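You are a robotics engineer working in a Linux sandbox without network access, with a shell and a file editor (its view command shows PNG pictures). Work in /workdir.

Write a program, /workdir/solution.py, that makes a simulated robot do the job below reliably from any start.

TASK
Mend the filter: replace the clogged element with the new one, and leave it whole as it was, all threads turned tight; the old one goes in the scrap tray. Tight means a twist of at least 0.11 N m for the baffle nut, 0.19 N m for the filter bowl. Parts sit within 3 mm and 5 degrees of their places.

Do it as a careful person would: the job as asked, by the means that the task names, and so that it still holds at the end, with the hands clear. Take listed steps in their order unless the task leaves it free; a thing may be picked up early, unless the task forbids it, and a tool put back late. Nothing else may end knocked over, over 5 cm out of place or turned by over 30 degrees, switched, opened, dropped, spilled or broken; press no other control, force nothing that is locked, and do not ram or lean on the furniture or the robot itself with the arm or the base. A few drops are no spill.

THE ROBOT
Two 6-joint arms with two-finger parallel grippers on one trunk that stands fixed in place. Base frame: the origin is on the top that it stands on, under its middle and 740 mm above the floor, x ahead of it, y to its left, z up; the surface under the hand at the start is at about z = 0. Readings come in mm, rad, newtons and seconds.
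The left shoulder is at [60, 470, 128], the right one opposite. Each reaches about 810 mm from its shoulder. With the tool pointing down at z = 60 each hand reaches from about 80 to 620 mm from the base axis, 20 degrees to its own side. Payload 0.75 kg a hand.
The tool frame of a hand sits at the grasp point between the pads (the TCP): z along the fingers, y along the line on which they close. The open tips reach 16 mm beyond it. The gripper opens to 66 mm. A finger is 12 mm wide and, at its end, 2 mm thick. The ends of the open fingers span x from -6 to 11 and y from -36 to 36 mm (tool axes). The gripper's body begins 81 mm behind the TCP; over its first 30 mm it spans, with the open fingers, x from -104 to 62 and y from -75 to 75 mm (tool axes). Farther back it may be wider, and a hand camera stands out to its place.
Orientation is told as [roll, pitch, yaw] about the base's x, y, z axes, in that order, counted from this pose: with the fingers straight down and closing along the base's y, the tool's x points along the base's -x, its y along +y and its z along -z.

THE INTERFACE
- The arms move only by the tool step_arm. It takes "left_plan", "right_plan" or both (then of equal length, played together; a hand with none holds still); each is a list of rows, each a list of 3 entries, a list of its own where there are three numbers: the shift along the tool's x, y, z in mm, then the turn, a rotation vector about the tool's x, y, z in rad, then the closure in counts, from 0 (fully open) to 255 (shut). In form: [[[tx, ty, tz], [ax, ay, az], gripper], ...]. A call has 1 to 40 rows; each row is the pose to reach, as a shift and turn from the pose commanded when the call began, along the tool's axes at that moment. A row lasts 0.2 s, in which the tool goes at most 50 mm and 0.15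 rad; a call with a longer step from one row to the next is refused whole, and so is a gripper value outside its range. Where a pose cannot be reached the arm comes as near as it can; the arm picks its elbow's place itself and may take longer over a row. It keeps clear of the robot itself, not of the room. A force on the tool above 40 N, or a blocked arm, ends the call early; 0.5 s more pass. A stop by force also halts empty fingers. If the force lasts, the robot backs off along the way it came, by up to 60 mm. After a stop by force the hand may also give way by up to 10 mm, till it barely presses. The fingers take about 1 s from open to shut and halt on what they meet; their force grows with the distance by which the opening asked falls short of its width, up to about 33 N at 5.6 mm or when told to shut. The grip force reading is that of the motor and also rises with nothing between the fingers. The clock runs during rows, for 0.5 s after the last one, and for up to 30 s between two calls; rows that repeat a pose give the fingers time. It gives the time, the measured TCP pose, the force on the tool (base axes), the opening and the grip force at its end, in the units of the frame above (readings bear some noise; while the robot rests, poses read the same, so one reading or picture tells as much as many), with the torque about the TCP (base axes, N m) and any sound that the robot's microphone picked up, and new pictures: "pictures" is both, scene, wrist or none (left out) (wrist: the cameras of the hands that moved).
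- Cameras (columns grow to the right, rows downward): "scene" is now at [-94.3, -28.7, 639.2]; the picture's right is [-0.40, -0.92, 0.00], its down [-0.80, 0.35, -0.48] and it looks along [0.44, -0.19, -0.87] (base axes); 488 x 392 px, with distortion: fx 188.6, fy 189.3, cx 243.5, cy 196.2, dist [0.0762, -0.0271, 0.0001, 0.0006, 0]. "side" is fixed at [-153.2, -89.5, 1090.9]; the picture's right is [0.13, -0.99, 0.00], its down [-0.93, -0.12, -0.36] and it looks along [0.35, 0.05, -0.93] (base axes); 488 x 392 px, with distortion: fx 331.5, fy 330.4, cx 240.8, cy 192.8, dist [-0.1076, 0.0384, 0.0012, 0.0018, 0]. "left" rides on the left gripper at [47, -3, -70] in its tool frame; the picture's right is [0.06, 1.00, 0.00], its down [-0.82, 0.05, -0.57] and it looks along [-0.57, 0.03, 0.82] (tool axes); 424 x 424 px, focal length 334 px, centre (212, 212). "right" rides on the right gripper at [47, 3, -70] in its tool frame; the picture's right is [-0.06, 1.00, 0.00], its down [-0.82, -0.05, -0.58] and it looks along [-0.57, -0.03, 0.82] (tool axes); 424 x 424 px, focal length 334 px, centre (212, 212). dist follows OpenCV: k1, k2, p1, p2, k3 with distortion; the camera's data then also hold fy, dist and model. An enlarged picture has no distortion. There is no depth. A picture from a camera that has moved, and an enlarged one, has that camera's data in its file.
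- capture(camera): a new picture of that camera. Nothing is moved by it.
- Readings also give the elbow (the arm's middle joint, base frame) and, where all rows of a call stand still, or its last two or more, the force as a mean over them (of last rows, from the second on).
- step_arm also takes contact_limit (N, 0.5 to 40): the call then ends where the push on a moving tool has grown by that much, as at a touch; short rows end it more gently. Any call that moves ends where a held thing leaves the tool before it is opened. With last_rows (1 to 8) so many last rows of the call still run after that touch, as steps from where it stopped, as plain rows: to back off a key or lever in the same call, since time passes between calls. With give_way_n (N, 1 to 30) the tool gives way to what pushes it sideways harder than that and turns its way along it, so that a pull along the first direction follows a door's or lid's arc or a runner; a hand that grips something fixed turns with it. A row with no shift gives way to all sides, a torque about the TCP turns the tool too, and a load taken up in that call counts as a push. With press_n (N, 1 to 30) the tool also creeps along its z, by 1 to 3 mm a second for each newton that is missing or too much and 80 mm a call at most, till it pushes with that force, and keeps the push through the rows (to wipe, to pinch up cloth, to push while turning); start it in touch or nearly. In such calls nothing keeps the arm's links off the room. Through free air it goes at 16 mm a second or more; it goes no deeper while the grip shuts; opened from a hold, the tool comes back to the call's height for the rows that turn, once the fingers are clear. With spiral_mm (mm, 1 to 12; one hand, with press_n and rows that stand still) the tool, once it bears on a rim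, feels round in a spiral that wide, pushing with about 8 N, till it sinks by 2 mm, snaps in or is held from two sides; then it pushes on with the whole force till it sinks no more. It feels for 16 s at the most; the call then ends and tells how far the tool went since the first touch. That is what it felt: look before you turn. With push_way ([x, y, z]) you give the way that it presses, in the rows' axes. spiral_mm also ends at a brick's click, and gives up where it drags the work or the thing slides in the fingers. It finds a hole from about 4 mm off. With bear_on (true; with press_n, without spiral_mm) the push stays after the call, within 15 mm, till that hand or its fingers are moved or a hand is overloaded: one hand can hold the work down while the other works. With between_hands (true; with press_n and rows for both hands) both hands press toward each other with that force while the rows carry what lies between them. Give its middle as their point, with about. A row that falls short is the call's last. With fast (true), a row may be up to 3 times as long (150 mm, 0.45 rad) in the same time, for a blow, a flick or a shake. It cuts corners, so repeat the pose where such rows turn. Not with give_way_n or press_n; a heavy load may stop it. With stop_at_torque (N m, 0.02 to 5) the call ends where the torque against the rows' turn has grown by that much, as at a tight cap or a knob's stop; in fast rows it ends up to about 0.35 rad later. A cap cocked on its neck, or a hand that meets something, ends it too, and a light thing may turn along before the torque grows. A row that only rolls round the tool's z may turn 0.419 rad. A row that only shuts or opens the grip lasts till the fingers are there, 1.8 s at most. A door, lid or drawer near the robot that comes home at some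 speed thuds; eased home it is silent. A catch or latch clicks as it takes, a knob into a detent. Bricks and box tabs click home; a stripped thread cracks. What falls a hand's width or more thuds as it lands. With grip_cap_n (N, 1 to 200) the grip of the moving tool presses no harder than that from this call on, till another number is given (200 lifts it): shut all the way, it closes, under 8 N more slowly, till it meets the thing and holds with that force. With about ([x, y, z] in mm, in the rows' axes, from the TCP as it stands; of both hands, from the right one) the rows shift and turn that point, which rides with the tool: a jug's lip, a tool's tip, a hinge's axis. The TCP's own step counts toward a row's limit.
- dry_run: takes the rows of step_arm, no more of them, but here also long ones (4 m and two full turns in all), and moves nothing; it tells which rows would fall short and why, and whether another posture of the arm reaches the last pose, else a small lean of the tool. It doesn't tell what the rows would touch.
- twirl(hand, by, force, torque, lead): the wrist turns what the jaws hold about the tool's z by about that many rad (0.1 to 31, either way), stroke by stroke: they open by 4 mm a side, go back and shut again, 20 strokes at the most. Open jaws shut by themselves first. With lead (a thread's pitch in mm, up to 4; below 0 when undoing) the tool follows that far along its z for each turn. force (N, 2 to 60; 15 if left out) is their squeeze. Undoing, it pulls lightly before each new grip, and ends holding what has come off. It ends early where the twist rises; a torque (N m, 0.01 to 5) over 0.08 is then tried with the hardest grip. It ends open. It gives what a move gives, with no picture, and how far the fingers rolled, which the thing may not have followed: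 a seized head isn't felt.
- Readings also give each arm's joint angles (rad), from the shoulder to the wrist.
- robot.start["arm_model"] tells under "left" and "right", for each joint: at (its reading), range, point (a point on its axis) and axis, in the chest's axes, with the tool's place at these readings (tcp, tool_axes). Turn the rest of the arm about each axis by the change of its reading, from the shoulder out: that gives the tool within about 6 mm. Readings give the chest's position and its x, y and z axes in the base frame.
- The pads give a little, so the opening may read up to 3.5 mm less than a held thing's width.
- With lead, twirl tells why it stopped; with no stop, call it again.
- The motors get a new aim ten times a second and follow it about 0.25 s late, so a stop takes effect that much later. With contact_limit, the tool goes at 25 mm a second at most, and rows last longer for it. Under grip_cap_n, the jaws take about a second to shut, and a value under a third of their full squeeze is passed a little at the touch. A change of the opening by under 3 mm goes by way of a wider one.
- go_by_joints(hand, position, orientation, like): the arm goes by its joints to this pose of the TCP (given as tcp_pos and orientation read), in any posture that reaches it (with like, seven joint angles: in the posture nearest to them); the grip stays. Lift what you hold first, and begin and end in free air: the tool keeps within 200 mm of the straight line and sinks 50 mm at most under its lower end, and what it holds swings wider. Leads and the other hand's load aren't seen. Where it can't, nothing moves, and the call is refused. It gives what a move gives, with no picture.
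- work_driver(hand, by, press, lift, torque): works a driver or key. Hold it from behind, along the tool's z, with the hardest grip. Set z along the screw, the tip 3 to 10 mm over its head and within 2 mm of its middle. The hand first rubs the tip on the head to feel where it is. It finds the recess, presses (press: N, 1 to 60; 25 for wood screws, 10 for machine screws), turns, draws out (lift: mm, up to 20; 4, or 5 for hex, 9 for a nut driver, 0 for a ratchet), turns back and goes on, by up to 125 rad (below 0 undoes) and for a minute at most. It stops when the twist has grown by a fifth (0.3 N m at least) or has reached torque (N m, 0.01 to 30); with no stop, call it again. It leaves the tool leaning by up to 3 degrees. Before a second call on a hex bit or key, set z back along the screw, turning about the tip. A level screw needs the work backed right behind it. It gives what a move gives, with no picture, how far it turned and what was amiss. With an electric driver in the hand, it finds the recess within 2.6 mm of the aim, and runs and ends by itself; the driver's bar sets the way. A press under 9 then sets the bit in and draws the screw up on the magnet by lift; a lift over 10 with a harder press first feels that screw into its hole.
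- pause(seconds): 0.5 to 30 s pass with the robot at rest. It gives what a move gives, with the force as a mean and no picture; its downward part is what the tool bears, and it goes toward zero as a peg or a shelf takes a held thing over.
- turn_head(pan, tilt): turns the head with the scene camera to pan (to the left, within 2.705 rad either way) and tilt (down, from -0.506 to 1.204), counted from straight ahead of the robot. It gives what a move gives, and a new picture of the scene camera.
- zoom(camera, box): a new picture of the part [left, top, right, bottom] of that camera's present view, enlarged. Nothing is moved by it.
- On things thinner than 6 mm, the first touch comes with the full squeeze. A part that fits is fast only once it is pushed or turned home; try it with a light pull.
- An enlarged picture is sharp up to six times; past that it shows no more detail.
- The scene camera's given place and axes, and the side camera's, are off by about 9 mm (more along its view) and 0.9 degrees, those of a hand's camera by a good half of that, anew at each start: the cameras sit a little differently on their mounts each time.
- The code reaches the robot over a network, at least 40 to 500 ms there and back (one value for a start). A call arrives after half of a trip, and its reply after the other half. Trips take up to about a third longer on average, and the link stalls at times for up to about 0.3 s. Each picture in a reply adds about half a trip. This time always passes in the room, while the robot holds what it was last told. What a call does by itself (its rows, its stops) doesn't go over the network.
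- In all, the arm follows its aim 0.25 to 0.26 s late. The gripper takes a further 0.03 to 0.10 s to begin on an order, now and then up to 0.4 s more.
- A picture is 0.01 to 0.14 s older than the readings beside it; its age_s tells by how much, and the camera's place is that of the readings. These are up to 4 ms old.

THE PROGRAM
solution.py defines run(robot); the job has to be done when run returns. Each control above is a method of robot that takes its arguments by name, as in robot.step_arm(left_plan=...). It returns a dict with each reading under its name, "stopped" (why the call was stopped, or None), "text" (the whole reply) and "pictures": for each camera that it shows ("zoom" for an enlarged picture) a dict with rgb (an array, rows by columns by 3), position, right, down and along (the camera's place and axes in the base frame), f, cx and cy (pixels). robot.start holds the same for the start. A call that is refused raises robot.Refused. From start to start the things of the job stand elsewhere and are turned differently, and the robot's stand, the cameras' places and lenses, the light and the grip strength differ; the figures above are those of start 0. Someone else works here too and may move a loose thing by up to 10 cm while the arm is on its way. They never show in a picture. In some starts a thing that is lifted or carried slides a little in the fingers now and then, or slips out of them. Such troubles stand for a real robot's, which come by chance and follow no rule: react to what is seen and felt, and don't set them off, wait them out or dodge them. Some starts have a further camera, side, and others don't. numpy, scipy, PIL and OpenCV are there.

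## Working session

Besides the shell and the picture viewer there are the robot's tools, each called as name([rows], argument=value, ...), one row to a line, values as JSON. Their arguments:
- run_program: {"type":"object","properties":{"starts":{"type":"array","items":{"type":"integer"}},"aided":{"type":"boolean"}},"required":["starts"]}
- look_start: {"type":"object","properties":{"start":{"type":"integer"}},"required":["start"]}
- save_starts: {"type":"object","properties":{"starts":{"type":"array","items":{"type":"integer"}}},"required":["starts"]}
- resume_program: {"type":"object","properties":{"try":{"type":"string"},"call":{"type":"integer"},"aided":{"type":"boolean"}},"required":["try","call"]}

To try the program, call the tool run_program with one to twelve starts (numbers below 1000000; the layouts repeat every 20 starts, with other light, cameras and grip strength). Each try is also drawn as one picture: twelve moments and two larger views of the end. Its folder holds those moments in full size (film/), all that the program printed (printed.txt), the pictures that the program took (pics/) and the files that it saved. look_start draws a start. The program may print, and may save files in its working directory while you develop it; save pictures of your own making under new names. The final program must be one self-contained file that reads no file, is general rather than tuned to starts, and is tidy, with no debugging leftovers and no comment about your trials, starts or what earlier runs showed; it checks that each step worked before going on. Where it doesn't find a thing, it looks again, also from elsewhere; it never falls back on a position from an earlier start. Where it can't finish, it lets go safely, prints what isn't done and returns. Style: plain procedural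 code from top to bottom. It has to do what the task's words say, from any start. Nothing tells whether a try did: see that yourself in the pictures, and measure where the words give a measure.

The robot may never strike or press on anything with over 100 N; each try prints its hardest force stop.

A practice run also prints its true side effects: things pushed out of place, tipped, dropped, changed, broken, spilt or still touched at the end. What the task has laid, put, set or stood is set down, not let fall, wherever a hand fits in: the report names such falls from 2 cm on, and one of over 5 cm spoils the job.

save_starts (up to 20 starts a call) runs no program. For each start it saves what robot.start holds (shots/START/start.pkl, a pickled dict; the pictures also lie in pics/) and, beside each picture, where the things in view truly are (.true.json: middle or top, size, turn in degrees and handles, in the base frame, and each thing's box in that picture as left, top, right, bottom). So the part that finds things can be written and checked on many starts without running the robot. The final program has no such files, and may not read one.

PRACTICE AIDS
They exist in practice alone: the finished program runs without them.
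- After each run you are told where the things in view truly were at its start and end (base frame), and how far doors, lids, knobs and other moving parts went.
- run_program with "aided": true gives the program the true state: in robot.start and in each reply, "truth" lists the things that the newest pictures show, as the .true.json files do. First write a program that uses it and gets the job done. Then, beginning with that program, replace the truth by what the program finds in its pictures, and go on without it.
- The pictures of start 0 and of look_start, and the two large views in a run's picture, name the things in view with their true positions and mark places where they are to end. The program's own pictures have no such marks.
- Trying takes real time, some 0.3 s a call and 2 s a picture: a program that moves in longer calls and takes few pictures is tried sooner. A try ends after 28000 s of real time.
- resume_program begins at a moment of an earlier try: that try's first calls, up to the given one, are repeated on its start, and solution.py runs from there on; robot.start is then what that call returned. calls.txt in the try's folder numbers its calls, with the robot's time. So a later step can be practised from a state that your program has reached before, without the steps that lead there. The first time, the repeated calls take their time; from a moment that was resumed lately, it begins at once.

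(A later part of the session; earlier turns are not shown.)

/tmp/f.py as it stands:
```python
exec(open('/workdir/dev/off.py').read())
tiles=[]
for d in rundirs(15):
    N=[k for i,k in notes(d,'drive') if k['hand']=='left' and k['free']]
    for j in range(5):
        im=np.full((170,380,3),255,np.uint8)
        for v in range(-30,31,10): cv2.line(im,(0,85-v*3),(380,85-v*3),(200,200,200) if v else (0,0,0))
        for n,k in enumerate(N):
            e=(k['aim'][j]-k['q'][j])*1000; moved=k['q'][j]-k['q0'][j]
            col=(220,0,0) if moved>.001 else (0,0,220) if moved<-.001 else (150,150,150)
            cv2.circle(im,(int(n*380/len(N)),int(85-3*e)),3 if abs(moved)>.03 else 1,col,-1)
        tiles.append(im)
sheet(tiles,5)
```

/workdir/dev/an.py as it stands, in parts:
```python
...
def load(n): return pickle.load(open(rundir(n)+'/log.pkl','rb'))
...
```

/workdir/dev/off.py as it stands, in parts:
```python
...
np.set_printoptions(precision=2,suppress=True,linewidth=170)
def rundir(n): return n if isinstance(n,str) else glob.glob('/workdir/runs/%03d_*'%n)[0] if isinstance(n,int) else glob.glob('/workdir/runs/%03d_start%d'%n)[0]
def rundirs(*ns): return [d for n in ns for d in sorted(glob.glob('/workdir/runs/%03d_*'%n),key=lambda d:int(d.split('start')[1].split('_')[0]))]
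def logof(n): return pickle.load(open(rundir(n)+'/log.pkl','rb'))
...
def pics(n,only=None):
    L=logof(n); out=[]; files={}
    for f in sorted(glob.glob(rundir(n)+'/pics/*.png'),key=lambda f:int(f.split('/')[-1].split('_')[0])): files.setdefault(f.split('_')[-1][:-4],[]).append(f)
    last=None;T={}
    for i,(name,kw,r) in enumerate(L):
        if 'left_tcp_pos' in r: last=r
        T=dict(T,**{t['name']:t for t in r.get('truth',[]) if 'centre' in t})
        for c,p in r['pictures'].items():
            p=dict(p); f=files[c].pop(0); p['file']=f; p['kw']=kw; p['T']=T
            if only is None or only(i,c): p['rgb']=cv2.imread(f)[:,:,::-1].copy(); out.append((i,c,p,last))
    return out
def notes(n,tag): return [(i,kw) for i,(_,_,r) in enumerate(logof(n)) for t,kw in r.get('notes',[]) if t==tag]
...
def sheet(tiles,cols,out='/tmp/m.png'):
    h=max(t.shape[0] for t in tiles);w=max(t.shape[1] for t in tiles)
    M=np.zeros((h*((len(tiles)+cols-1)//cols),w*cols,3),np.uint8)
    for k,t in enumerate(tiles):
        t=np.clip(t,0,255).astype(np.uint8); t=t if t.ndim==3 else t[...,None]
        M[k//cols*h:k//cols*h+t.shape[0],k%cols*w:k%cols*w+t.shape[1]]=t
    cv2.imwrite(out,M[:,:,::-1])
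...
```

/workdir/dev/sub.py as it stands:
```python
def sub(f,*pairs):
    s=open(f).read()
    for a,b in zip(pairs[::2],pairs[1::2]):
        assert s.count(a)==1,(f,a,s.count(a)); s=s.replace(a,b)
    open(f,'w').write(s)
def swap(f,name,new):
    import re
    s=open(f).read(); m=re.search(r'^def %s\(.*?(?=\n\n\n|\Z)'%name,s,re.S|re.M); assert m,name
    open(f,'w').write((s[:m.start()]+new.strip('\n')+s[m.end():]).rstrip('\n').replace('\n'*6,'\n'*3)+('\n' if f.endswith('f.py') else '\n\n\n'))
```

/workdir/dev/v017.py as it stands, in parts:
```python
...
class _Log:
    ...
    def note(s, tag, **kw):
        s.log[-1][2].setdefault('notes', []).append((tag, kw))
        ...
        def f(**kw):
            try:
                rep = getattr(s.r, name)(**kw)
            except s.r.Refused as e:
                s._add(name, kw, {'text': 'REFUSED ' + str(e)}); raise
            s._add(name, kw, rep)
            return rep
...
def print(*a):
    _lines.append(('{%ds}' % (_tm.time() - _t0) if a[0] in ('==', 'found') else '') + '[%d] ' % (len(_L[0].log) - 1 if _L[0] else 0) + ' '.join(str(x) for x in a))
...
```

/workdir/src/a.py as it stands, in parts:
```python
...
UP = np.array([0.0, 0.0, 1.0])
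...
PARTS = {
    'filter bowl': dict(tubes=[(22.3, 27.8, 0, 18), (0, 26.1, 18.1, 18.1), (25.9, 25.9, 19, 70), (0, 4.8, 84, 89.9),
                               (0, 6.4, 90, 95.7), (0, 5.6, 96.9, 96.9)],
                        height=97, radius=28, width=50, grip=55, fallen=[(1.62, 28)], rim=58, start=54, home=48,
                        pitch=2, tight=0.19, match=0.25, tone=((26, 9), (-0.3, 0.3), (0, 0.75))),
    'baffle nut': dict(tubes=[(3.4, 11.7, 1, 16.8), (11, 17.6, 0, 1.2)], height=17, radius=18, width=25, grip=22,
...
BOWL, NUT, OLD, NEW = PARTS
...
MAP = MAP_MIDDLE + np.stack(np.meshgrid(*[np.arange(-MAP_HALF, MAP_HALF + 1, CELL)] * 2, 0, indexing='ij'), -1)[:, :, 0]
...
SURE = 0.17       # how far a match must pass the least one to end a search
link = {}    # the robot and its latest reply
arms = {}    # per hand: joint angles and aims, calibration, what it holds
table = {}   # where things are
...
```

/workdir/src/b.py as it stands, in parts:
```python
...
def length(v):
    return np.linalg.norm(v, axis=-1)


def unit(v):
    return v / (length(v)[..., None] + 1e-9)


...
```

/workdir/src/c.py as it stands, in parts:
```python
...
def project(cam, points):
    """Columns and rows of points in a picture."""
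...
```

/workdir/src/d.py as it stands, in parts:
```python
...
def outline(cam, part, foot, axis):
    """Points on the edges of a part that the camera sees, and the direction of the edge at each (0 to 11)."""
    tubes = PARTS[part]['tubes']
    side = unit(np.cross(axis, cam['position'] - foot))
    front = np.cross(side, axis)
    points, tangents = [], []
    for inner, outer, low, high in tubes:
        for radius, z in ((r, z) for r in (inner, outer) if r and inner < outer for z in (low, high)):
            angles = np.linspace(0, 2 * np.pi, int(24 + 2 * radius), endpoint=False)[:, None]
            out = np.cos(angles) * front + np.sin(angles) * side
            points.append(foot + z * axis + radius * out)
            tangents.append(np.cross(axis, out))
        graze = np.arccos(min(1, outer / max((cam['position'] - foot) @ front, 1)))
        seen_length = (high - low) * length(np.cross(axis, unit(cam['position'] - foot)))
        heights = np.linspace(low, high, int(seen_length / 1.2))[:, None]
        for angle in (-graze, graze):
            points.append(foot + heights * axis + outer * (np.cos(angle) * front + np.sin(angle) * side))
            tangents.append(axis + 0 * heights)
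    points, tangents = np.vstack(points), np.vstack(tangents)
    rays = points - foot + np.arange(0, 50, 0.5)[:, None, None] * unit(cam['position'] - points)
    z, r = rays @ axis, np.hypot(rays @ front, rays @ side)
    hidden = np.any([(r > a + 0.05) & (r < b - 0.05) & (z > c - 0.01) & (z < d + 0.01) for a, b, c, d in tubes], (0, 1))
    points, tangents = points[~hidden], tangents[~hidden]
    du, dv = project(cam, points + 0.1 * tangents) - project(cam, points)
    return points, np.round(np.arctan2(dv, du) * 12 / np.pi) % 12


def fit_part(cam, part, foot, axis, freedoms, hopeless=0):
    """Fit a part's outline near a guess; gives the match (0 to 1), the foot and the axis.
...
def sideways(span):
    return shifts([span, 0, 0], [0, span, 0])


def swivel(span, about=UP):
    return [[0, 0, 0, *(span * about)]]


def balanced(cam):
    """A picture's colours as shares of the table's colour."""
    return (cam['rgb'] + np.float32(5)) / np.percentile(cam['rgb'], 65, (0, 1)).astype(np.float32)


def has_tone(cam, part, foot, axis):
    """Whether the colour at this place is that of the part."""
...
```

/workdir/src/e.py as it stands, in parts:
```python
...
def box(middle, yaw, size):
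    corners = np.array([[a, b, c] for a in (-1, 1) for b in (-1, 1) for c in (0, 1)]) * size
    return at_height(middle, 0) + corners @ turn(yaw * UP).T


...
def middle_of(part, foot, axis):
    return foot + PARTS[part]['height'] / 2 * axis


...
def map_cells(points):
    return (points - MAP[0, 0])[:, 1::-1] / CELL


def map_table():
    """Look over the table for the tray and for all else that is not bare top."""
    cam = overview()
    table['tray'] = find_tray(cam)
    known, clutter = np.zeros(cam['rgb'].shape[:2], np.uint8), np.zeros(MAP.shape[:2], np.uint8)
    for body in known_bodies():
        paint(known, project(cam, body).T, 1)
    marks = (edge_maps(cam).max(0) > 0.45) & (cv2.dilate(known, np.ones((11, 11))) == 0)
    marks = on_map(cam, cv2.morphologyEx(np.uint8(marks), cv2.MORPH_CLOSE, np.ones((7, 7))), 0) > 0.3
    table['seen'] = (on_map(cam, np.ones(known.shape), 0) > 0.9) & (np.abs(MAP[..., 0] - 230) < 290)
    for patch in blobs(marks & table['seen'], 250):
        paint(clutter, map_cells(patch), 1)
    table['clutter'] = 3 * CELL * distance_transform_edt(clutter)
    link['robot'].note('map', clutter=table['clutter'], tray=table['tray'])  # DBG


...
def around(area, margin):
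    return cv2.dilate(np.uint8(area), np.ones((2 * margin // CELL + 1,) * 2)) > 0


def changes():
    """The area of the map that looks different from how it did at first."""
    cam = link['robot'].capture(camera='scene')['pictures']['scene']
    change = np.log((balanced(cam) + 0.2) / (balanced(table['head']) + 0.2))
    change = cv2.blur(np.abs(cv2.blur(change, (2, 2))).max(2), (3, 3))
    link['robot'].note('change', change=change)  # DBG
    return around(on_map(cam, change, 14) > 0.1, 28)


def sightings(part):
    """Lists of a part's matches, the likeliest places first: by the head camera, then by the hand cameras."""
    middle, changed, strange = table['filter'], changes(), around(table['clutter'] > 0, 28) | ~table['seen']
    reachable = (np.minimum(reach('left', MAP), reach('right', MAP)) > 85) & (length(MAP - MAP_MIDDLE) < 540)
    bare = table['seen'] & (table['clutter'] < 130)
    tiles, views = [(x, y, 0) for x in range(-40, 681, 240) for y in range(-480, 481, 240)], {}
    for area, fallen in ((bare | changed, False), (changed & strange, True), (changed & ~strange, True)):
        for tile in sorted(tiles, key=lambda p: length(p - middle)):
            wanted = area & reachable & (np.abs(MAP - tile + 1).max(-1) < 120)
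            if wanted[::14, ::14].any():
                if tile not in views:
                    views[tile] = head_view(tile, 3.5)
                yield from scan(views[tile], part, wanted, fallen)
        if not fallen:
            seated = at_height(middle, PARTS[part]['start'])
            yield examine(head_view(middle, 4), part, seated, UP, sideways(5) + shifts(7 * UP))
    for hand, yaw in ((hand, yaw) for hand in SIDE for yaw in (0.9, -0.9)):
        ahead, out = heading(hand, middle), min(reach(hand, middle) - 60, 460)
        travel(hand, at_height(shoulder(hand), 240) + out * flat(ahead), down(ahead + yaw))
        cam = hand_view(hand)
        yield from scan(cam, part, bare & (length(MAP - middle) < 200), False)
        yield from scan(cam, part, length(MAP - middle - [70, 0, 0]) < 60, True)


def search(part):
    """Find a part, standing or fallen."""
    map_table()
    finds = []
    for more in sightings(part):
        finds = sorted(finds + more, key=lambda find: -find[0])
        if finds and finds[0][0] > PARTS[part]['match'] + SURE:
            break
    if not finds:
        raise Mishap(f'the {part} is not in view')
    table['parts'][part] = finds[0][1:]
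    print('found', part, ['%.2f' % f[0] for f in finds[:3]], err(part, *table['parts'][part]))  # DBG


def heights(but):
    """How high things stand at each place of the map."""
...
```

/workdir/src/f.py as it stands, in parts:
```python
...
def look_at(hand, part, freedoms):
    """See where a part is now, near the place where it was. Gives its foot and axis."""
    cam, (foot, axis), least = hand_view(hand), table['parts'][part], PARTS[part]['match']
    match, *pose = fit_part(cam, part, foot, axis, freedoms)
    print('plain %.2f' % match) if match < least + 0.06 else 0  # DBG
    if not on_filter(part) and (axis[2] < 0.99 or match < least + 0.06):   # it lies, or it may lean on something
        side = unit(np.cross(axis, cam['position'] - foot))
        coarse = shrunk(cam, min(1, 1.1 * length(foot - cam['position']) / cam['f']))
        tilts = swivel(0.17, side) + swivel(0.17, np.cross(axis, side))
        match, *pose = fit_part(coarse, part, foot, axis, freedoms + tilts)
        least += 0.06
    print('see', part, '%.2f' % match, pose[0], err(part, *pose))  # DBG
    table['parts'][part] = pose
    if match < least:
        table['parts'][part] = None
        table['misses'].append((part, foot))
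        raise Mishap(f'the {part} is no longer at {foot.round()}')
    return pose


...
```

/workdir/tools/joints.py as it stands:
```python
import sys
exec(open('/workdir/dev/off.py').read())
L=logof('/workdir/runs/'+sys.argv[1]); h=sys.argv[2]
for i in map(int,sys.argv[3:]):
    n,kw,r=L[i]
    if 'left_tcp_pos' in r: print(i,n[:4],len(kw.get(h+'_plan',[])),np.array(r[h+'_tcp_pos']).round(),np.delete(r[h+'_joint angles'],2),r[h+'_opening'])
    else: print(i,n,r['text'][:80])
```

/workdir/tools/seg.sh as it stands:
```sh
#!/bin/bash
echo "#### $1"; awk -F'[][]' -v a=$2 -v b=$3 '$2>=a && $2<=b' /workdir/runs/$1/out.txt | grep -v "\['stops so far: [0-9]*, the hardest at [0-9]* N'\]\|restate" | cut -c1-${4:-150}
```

```bash
cd /workdir && cat > /tmp/t7.py <<'EOF'
exec(open('/workdir/dev/off.py').read())
tiles=[]
for d,lo,part in (('022_start302',525,BOWL),('022_start314',113,BOWL),('022_start300',381,NEW)):
    d='/workdir/runs/'+d
    i,k=[(i,k) for i,k in notes(d,'change') if i>lo][0]
    P=pics(d,lambda j,c:i<=j<i+14); cam=P[0][2]; t=cam['T'][part]; c=t['centre'] if part==BOWL else [193,-50,10]
    tiles+=[cv2.resize(x[80:276,122:366],(400,320)) for x in (cam['rgb'],k['change']*640)]
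    best=min([p for _,n,p,_ in P if n=='zoom'],key=lambda p:length(project(p,c)-[244,196])); tiles.append(cv2.resize(best['rgb'],(400,320)))
sheet(tiles,3)
vals=[]
for d in rundirs(18,19,20,21,22):
    L=logof(d); st=notes(d,'state')
    if len(st)<5: continue
    s=st[4][1]; off=s['table']['filter']-s['F0']; T0={t['name']:t for t in L[0][2]['truth'] if 'centre' in t}; seen=set()
    for i,k in notes(d,'change'):
        cam=L[i][2]['pictures']['scene']
        for t in L[i][2]['truth']:
            if t['name'] in PARTS and 'centre' in t and 0<t['centre'][2]<60 and t['name'] in T0 and length(np.subtract(t['centre'],T0[t['name']]['centre']))>15 and tuple(t['centre']) not in seen:
                seen.add(tuple(t['centre'])); u,v=np.round(project(cam,t['centre']+off)).astype(int); vals.append((t['name'],k['change'][v-4:v+5,u-4:u+5].max(),k['change'][v,u]))
for p in PARTS: A=np.array([v[1:] for v in vals if v[0]==p]); print(p,len(A),np.sort(A,0)[:5].T,np.median(A,0))
EOF
python /tmp/t7.py
```

```text
Traceback (most recent call last):
  File "/tmp/t7.py", line 14, in <module>
    s=st[4][1]; off=s['table']['filter']-s['F0']; T0={t['name']:t for t in L[0][2]['truth'] if 'centre' in t}; seen=set()
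                    ~~~~~~~~~~^^^^^^^^^^
KeyError: 'filter'
```

View /tmp/m.png

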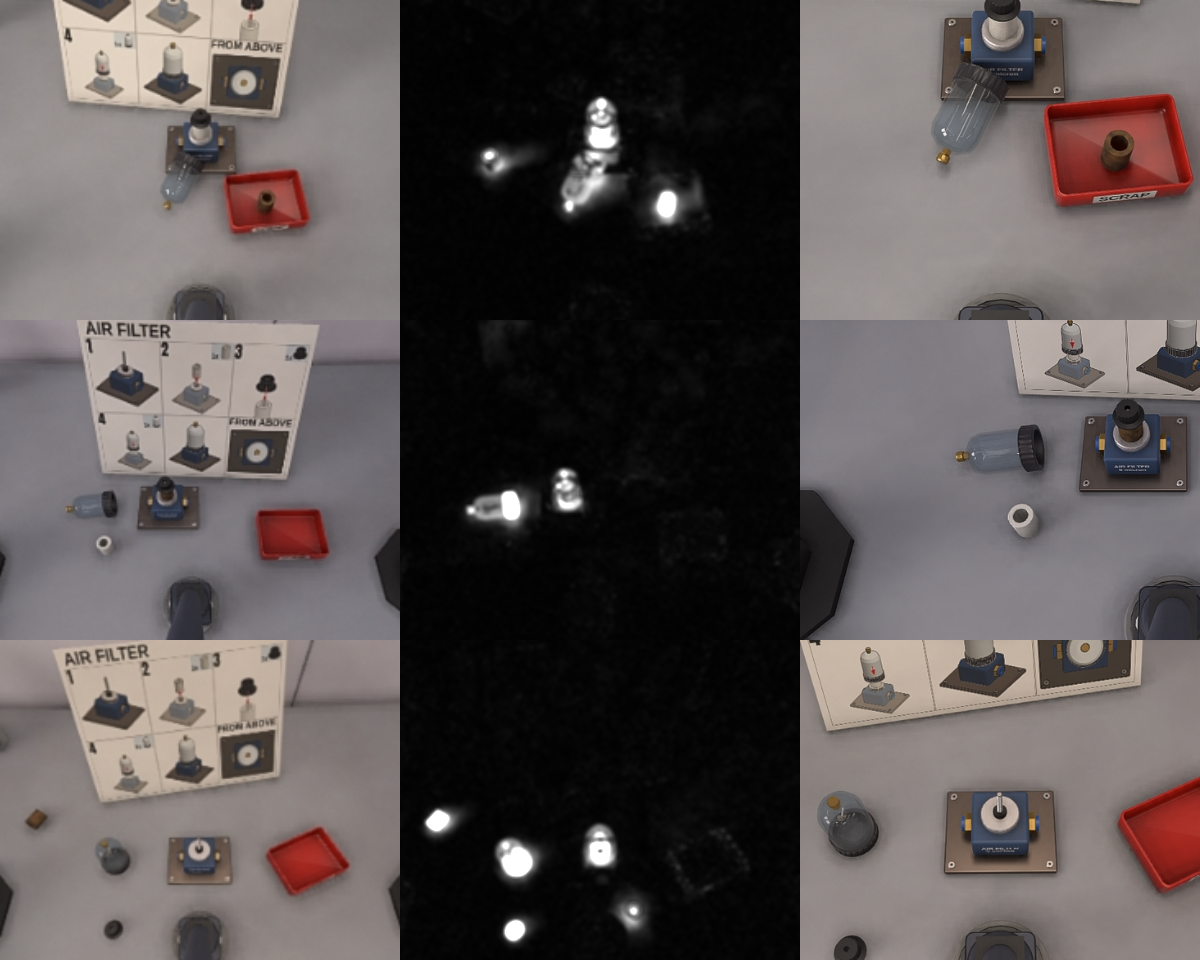

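```bash
cd /workdir && cat > /tmp/ed.py <<'EOF'
exec(open('/workdir/dev/sub.py').read())
sub('src/d.py','def balanced(','''def tilts(cam, foot, axis):
    side = unit(np.cross(axis, cam['position'] - foot))
    return swivel(0.17, side) + swivel(0.17, np.cross(axis, side))


def balanced(''')
sub('src/f.py',"""        side = unit(np.cross(axis, cam['position'] - foot))
""","","""        tilts = swivel(0.17, side) + swivel(0.17, np.cross(axis, side))
""","","freedoms + tilts)","freedoms + tilts(cam, foot, axis))")
swap('src/e.py','examine','''
def novelty(points):
    """How much the head camera's view of these points has changed since its first look, from 0 to 1."""
    u, v = project(table['head'], points)
    return map_coordinates(table['change'], [v, u], order=1)


def note_changes():
    cam = link['robot'].capture(camera='scene')['pictures']['scene']
    change = np.log((balanced(cam) + 0.2) / (balanced(table['head']) + 0.2))
    change = cv2.blur(np.abs(cv2.blur(change, (2, 2))).max(2), (3, 3))
    link['robot'].note('change', change=change)  # DBG
    table['change'] = np.clip((change - 0.04) / 0.08, 0, 1)


def examine(cam, part, foot, axis, freedoms):
    """A list with the match, foot and axis of the part, if it shows near a guess.

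    Old misses there count against it, and so does an unchanged view, unless the part may never have been moved.
    """
    least = PARTS[part]['match'] + 0.03
    match, foot, axis = fit_part(cam, part, foot, axis, freedoms, least)
    doubt = 0.1 * sum(name == part and length(foot - place) < 20 for name, place in table['misses'])
    doubt += 0.06 if part == NEW and axis[2] > 0.7 else 0.3 * (1 - novelty(outline(cam, part, foot, axis)[0]).mean())
    if match - doubt > least - 0.06 and abs(axis[2]) < 0.7:
        match, foot, axis = fit_part(cam, part, foot, axis, sideways(4) + tilts(cam, foot, axis))
    link.setdefault('cands', []).append((match, doubt, foot, axis)) if match - doubt > least else 0  # DBG
    return [(match - doubt, foot, axis)] if match - doubt > least and has_tone(cam, part, foot, axis) else []
''')
s=open('src/e.py').read(); a=s.index('def changes('); b=s.index('def sightings('); open('src/e.py','w').write(s[:a]+s[b:])
sub('src/e.py',"""    middle, changed, strange = table['filter'], changes(), around(table['clutter'] > 0, 28) | ~table['seen']
""","""    middle, changed = table['filter'], around(novelty(MAP + 14 * UP) > 0.9, 28)
    strange = around(table['clutter'] > 0, 28) | ~table['seen']
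""","""    map_table()
    finds = []
""","""    map_table()
    note_changes()
    finds = []
""","""    table['parts'][part] = finds[0][1:]
""","""    table['parts'][part] = finds[0][1:]
    map_table()
""")
EOF
python /tmp/ed.py; cat > dev/replay.py <<'EOF'
# replay logged head-camera searches offline: python dev/replay.py k n runs...
import sys
exec(open('/workdir/dev/off.py').read())
cv2.setNumThreads(1)
class Stop(Exception): pass
class Fake:
    def zoom(s,camera,box):
        Z=[p for _,c,p,_ in P if c=='zoom' and abs((p['kw']['box'][2]-p['kw']['box'][0])-(box[2]-box[0]))<25]
        return dict(pictures=dict(zoom=min(Z,key=lambda p:length(np.subtract(p['kw']['box'],box)))))
    def capture(s,camera): return dict(pictures=dict(scene=[p for _,c,p,_ in P if c=='scene'][0]))
def park(h): pass
def travel(*a): raise Stop
link['robot']=Fake(); n=0
for d in rundirs(*map(int,sys.argv[3:])):
    L=logof(d); st=notes(d,'state'); done=set()
    for i,k in notes(d,'change'):
        s=[s for j,s in st if j<=i][-1]; part=s['step'][1][0]; end=next((j for j in range(i+1,len(L)) if L[j][0]!='zoom'),len(L))
        T={t['name']:t for _,_,r in L[:end] for t in r.get('truth',[]) if 'centre' in t}; t=T[part]; key=(part,tuple(np.round(np.array(t['centre'])/5)))
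        if key in done or (part==NEW and t['tilt']==0 and t['centre'][2]>0 and i%5): continue
        done.add(key); n+=1
        if n%int(sys.argv[2])!=int(sys.argv[1]): continue
        P=pics(d,lambda j,c:i-1<=j<end); arms.update(s['arms']); table.clear(); table.update(s['table']); table['parts'][part]=None; table['misses']=[]
        t0=time.time(); map_table(); note_changes(); finds=[]; c=np.array(t['centre'])+table['filter']-s['F0']
        try:
            for more in sightings(part):
                finds+=more
                if finds and max(f[0] for f in finds)>PARTS[part]['match']+SURE: break
        except Stop: pass
        good=[f for f in finds if length(middle_of(part,*f[1:])-c)<20]; bad=[f for f in finds if length(middle_of(part,*f[1:])-c)>=20]
        print(d[-12:].strip('s/'),i,part[:5],t['tilt'],int(c[2]),'good %.2f bad %.2f'%(max([f[0] for f in good],default=0),max([f[0] for f in bad],default=0)),'%ds'%(time.time()-t0),flush=True)
EOF
export OMP_NUM_THREADS=1 OPENBLAS_NUM_THREADS=1; (python dev/replay.py 0 2 18 19 21 22 > /tmp/r0.txt 2>&1 & python dev/replay.py 1 2 18 19 21 22 > /tmp/r1.txt 2>&1; wait); cat /tmp/r0.txt /tmp/r1.txt | wc -l; cat /tmp/r0.txt /tmp/r1.txt | awk '$9>0 || $7<($3=="filte"?0.45:0.57)'
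```

```text
72
018_start1 380 new e 90 14 good 0.69 bad 0.00 5s
018_start2 448 baffl 180 9 good 0.57 bad 0.46 17s
018_start15 375 new e 74 18 good 0.61 bad 0.00 7s
018_start18 340 new e 0 18 good 0.60 bad 0.00 0s
019_start15 350 new e 0 18 good 0.62 bad 0.00 0s
019_start104 316 new e 90 14 good 0.75 bad 0.00 9s
019_start105 348 new e 90 14 good 0.66 bad 0.00 23s
019_start107 121 filte 92 26 good 0.43 bad 0.00 14s
019_start108 305 new e 90 14 good 0.64 bad 0.00 7s
021_start215 462 filte 93 27 good 0.63 bad 0.40 23s
022_start213 350 new e 0 18 good 0.68 bad 0.00 0s
022_start215 399 new e 90 14 good 0.66 bad 0.00 9s
022_start300 385 new e 0 -722 good 0.00 bad 0.00 43s
022_start304 275 new e 0 18 good 0.71 bad 0.00 1s
022_start308 324 new e 90 -726 good 0.00 bad 0.00 47s
022_start314 330 baffl 180 9 good 0.55 bad 0.00 5s
022_start319 280 new e 0 18 good 0.66 bad 0.00 0s
022_start319 541 filte 93 27 good 0.00 bad 0.44 121s
018_start0 308 new e 90 14 good 0.76 bad 0.00 11s
018_start1 404 new e 90 14 good 0.70 bad 0.00 5s
018_start2 345 new e 90 14 good 0.64 bad 0.00 26s
018_start15 350 new e 0 18 good 0.60 bad 0.00 0s
018_start19 294 new e 180 18 good 0.68 bad 0.00 1s
019_start0 299 new e 90 14 good 0.67 bad 0.00 7s
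019_start111 279 new e 90 14 good 0.62 bad 0.00 18s
021_start215 270 new e 0 18 good 0.59 bad 0.00 0s
021_start217 270 new e 0 18 good 0.68 bad 0.00 0s
022_start212 290 new e 0 18 good 0.66 bad 0.00 0s
022_start215 248 baffl 180 9 good 0.56 bad 0.50 7s
022_start302 290 new e 0 18 good 0.63 bad 0.00 1s
022_start302 531 filte 101 29 good 0.30 bad 0.00 162s
022_start314 119 filte 93 27 good 0.51 bad 0.39 21s
022_start319 304 new e 90 14 good 0.58 bad 0.00 27s
```

```bash
cd /workdir && tools/seg.sh 022_start319 530 580 130 | grep -v "load\|plain" | head -14; cat > /tmp/t7.py <<'EOF'
exec(open('/workdir/dev/off.py').read())
tiles=[]
for d,lo,part in (('022_start319',535,BOWL),):
    d='/workdir/runs/'+d
    i,k=[(i,k) for i,k in notes(d,'change') if i>lo][0]
    P=pics(d,lambda j,c:i<=j<i+14); cam=P[0][2]; t=cam['T'][part]; c=t['centre']; print(c)
    tiles+=[cv2.resize(x[80:276,122:366],(400,320)) for x in (cam['rgb'],k['change']*640)]
    best=min([p for _,n,p,_ in P if n=='zoom'],key=lambda p:length(project(p,c)-[244,196])); tiles.append(cv2.resize(best['rgb'],(400,320)))
sheet(tiles,3)
EOF
python /tmp/t7.py
```

```text
#### 022_start319
[533]    >> ['heard: thud']
[533] DROP filter bowl [-63.12  85.5  211.42]
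[535] DROP -> ([43.0, 181.0], -148.0, 93, -9.0)
[536] Mishap: the filter bowl slipped out of the fingers.
{877s}[536] == install ('filter bowl',) 993.4
{1128s}[560] found filter bowl ['0.48', '0.38', '0.38'] err [-1.   3.2 -1.4] tilt 93
[560] grasp filter bowl ['0.00 left 0.7 0.7', '0.33 left 0.7 0.6']
[563] see filter bowl 0.52 [ 71.72 153.69  26.5 ] err [ 1.8  5.3 -1.6] tilt 93
[565] see filter bowl 0.53 [ 73.31 152.59  27.19] err [ 3.5  4.3 -1.5] tilt 93
[569] see filter bowl 0.53 [ 74.53 152.47  27.85] err [ 4.6  4.1 -1.4] tilt 93
[579] down p [ 36.3 245.5  58.6] Fz 10.1 Tz 0.06 op 48.8 27.6 
[43.0, 181.0, 27.0]
```

View /tmp/m.png

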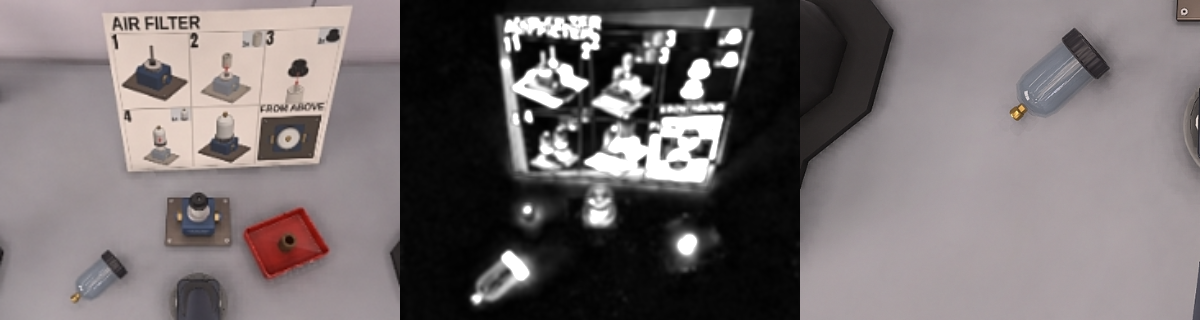

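```bash
cd /workdir && cat > /tmp/t10.py <<'EOF'
exec(open('/workdir/dev/off.py').read())
for d in rundirs(*map(int,sys.argv[1:])):
    L=logof(d); prev={}; out=[]
    for i,(n,kw,r) in enumerate(L):
        for t in r.get('truth',[]):
            if 'centre' in t and t['name'] not in PARTS:
                c=np.array(t['centre']); k=t['name']
                if k in prev and length(c-prev[k][1])>1.8: out.append((k,prev[k][0],i,(c-prev[k][1]).tolist(),t['yaw']-prev[k][2]))
                prev[k]=(i,c,t['yaw'])
    ch=[(i,int((k['change'][60:165,150:340]>0.1).sum())) for i,k in notes(d,'change')]
    if out or any(c>700 for _,c in ch): print(d[-12:],out,ch)
EOF
python /tmp/t10.py 15 16 17 18 19 20 21 22; python - <<'EOF'
import pickle
L=pickle.load(open('/workdir/runs/022_start319/log.pkl','rb'))
print([t for t in L[0][2]['truth'] if t['name']=='leaflet'])
EOF
grep "==" runs/022_start319/out.txt | cut -c1-70 | tr '\n' ';'
```

```text
s/018_start1 [('leaflet', 491, 509, [13.0, -21.0, 0.0], -3.0), ('leaflet', 511, 512, [1.0, -3.0, 0.0], 0.0), ('leaflet', 515, 516, [1.0, -7.0, 0.0], 0.0), ('leaflet', 516, 517, [1.0, -3.0, 0.0], 0.0), ('leaflet', 522, 523, [1.0, -4.0, 0.0], 0.0)] [(116, 0), (157, 0), (359, 0), (380, 0), (404, 0), (494, 0)]
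022_start302 [('leaflet', 527, 546, [1.0, 2.0, 0.0], 0.0), ('leaflet', 548, 570, [24.0, -14.0, 0.0], -3.0), ('leaflet', 684, 685, [67.0, -46.0, 0.0], 16.0)] [(290, 438), (342, 430), (531, 423), (552, 2431), (576, 8451), (600, 8440), (657, 8465)]
022_start319 [('leaflet', 356, 357, [31.0, -19.0, 0.0], 8.0)] [(267, 0), (280, 0), (304, 0), (541, 6623)]
[{'name': 'leaflet', 'centre': [354.0, -32.0, 133.0], 'size': [420.0, 193.0, 265.0], 'yaw': -95.0, 'tilt': 0, 'foot_top_z': [0.0, 265.0]}]
{0s}[1] == survey () 1.1;{15s}[10] == calibrate ('right',) 12.4;{51s}[30] == calibrate ('left',) 44.1;{85s}[51] == map_table () 78.5;{91s}[54] == lay_aside ('filter bowl',) 83.8;{209s}[121] == lay_aside ('baffle nut',) 226.7;{386s}[233] == scrap ('clogged element',) 468.4;{427s}[265] == install ('new element',) 515.2;{443s}[275] == install ('new element',) 526.0;{479s}[299] == install ('new element',) 563.2;{643s}[401] == install ('baffle nut',) 713.0;{850s}[522] == install ('filter bowl',) 968.4;{877s}[536] == install ('filter bowl',) 993.4;{1319s}[666] == withdraw ('left',) 1245.2;{1321s}[668] == withdraw ('right',) 1250.4;
```

```bash
cd /workdir && tools/seg.sh 022_start319 299 401 120 | grep "grasp\|found\|down\|Mish\|>>"; python tools/joints.py 022_start319 left 351 354 355 356 357 358;  python tools/joints.py 022_start319 right 356 357; grep grasp runs/022_start302/out.txt | tail -5 | cut -c1-100;  cat > /tmp/t11.py <<'EOF'
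exec(open('/workdir/dev/off.py').read())
tiles=[]
for d,i in (('022_start319',356),('022_start304',528),('022_start213',300),('022_start307',300)):
    d='/workdir/runs/'+d; s=[s for j,s in notes(d,'state') if j<=i][-1]; arms.update(s['arms']); table.update(s['table'])
    table['clutter']=[k for j,k in notes(d,'map') if j<=i][-1]['clutter']; H=heights(NEW); im=cv2.cvtColor(np.uint8(np.clip(H*0.8+40*(H>0),0,255)),cv2.COLOR_GRAY2RGB)
    t=[t for _,_,r in logof(d) for t in r.get('truth',[]) if t['name']=='leaflet'][0]
    c=box(np.array(t['centre'])+table['filter']-s['F0'],np.radians(t['yaw']),(210,96,0))[[0,2,6,4]]
    cv2.polylines(im,[np.int32(map_cells(c))],True,(255,0,0),1); tiles.append(im[::-1,::-1])
sheet(tiles,4)
EOF
python /tmp/t11.py
```

```text
[299] Mishap: the new element slipped out of the fingers.
{513s}[320] found new element ['0.58', '0.56', '0.56'] err [ 6.1 11.8 -0. ] tilt 90
[320] grasp new element ['1.65 left 5.9 -0.0', '1.76 left 2.7 0.0']
[339] down p [  2.8 189.9  22.3] Fz 9.4 Tz -0.01 op 27.0 28.3 
[343] grasp new element ['0.01 right 0.2 0.7', '0.69 left 6.0 -0.0']
[364] down p [ 144.8 -390.4   33.6] Fz 8.7 Tz -0.04 op 26.3 27.7 
[368] grasp new element ['0.10 right -0.0 0.0', '0.18 right -0.0 0.2']
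[401] grasp baffle nut ['0.10 left -0.0 0.0', '0.18 left -0.0 0.2']
351 capture taken
354 step 0 [260. 434. 315.] [ 0.25 -0.46  1.72 -0.08  1.9   0.09] 43.9
355 step 0 [260. 434. 315.] [ 0.25 -0.46  1.72 -0.08  1.9   0.09] 43.9
356 step 0 [260. 434. 315.] [ 0.25 -0.45  1.72 -0.08  1.9   0.09] 43.9
357 step 0 [261. 434. 315.] [ 0.25 -0.45  1.72 -0.08  1.9   0.09] 43.9
358 capture taken
356 step 4 [156. 186. 159.] [ 1.38  0.72  0.84  0.18  0.94 -0.36] 26.3
357 step 21 [ 301. -397.  170.] [0.24 0.07 1.81 0.07 1.87 0.22] 26.3
[627] grasp filter bowl ['5.00 left 3.2 -0.6', '5.46 left 0.1 0.6']
[637] grasp filter bowl ['6.40 left 0.2 0.6', '6.40 left 3.4 -0.6']
[647] grasp filter bowl ['6.40 left 0.2 0.6', '6.40 left 3.4 -0.6']
[684] grasp filter bowl ['16.41 right -2.2 0.0', '17.84 right 0.9 -0.0']
[689] grasp filter bowl ['16.41 right -2.2 0.0', '17.84 right 0.9 -0.0']
```

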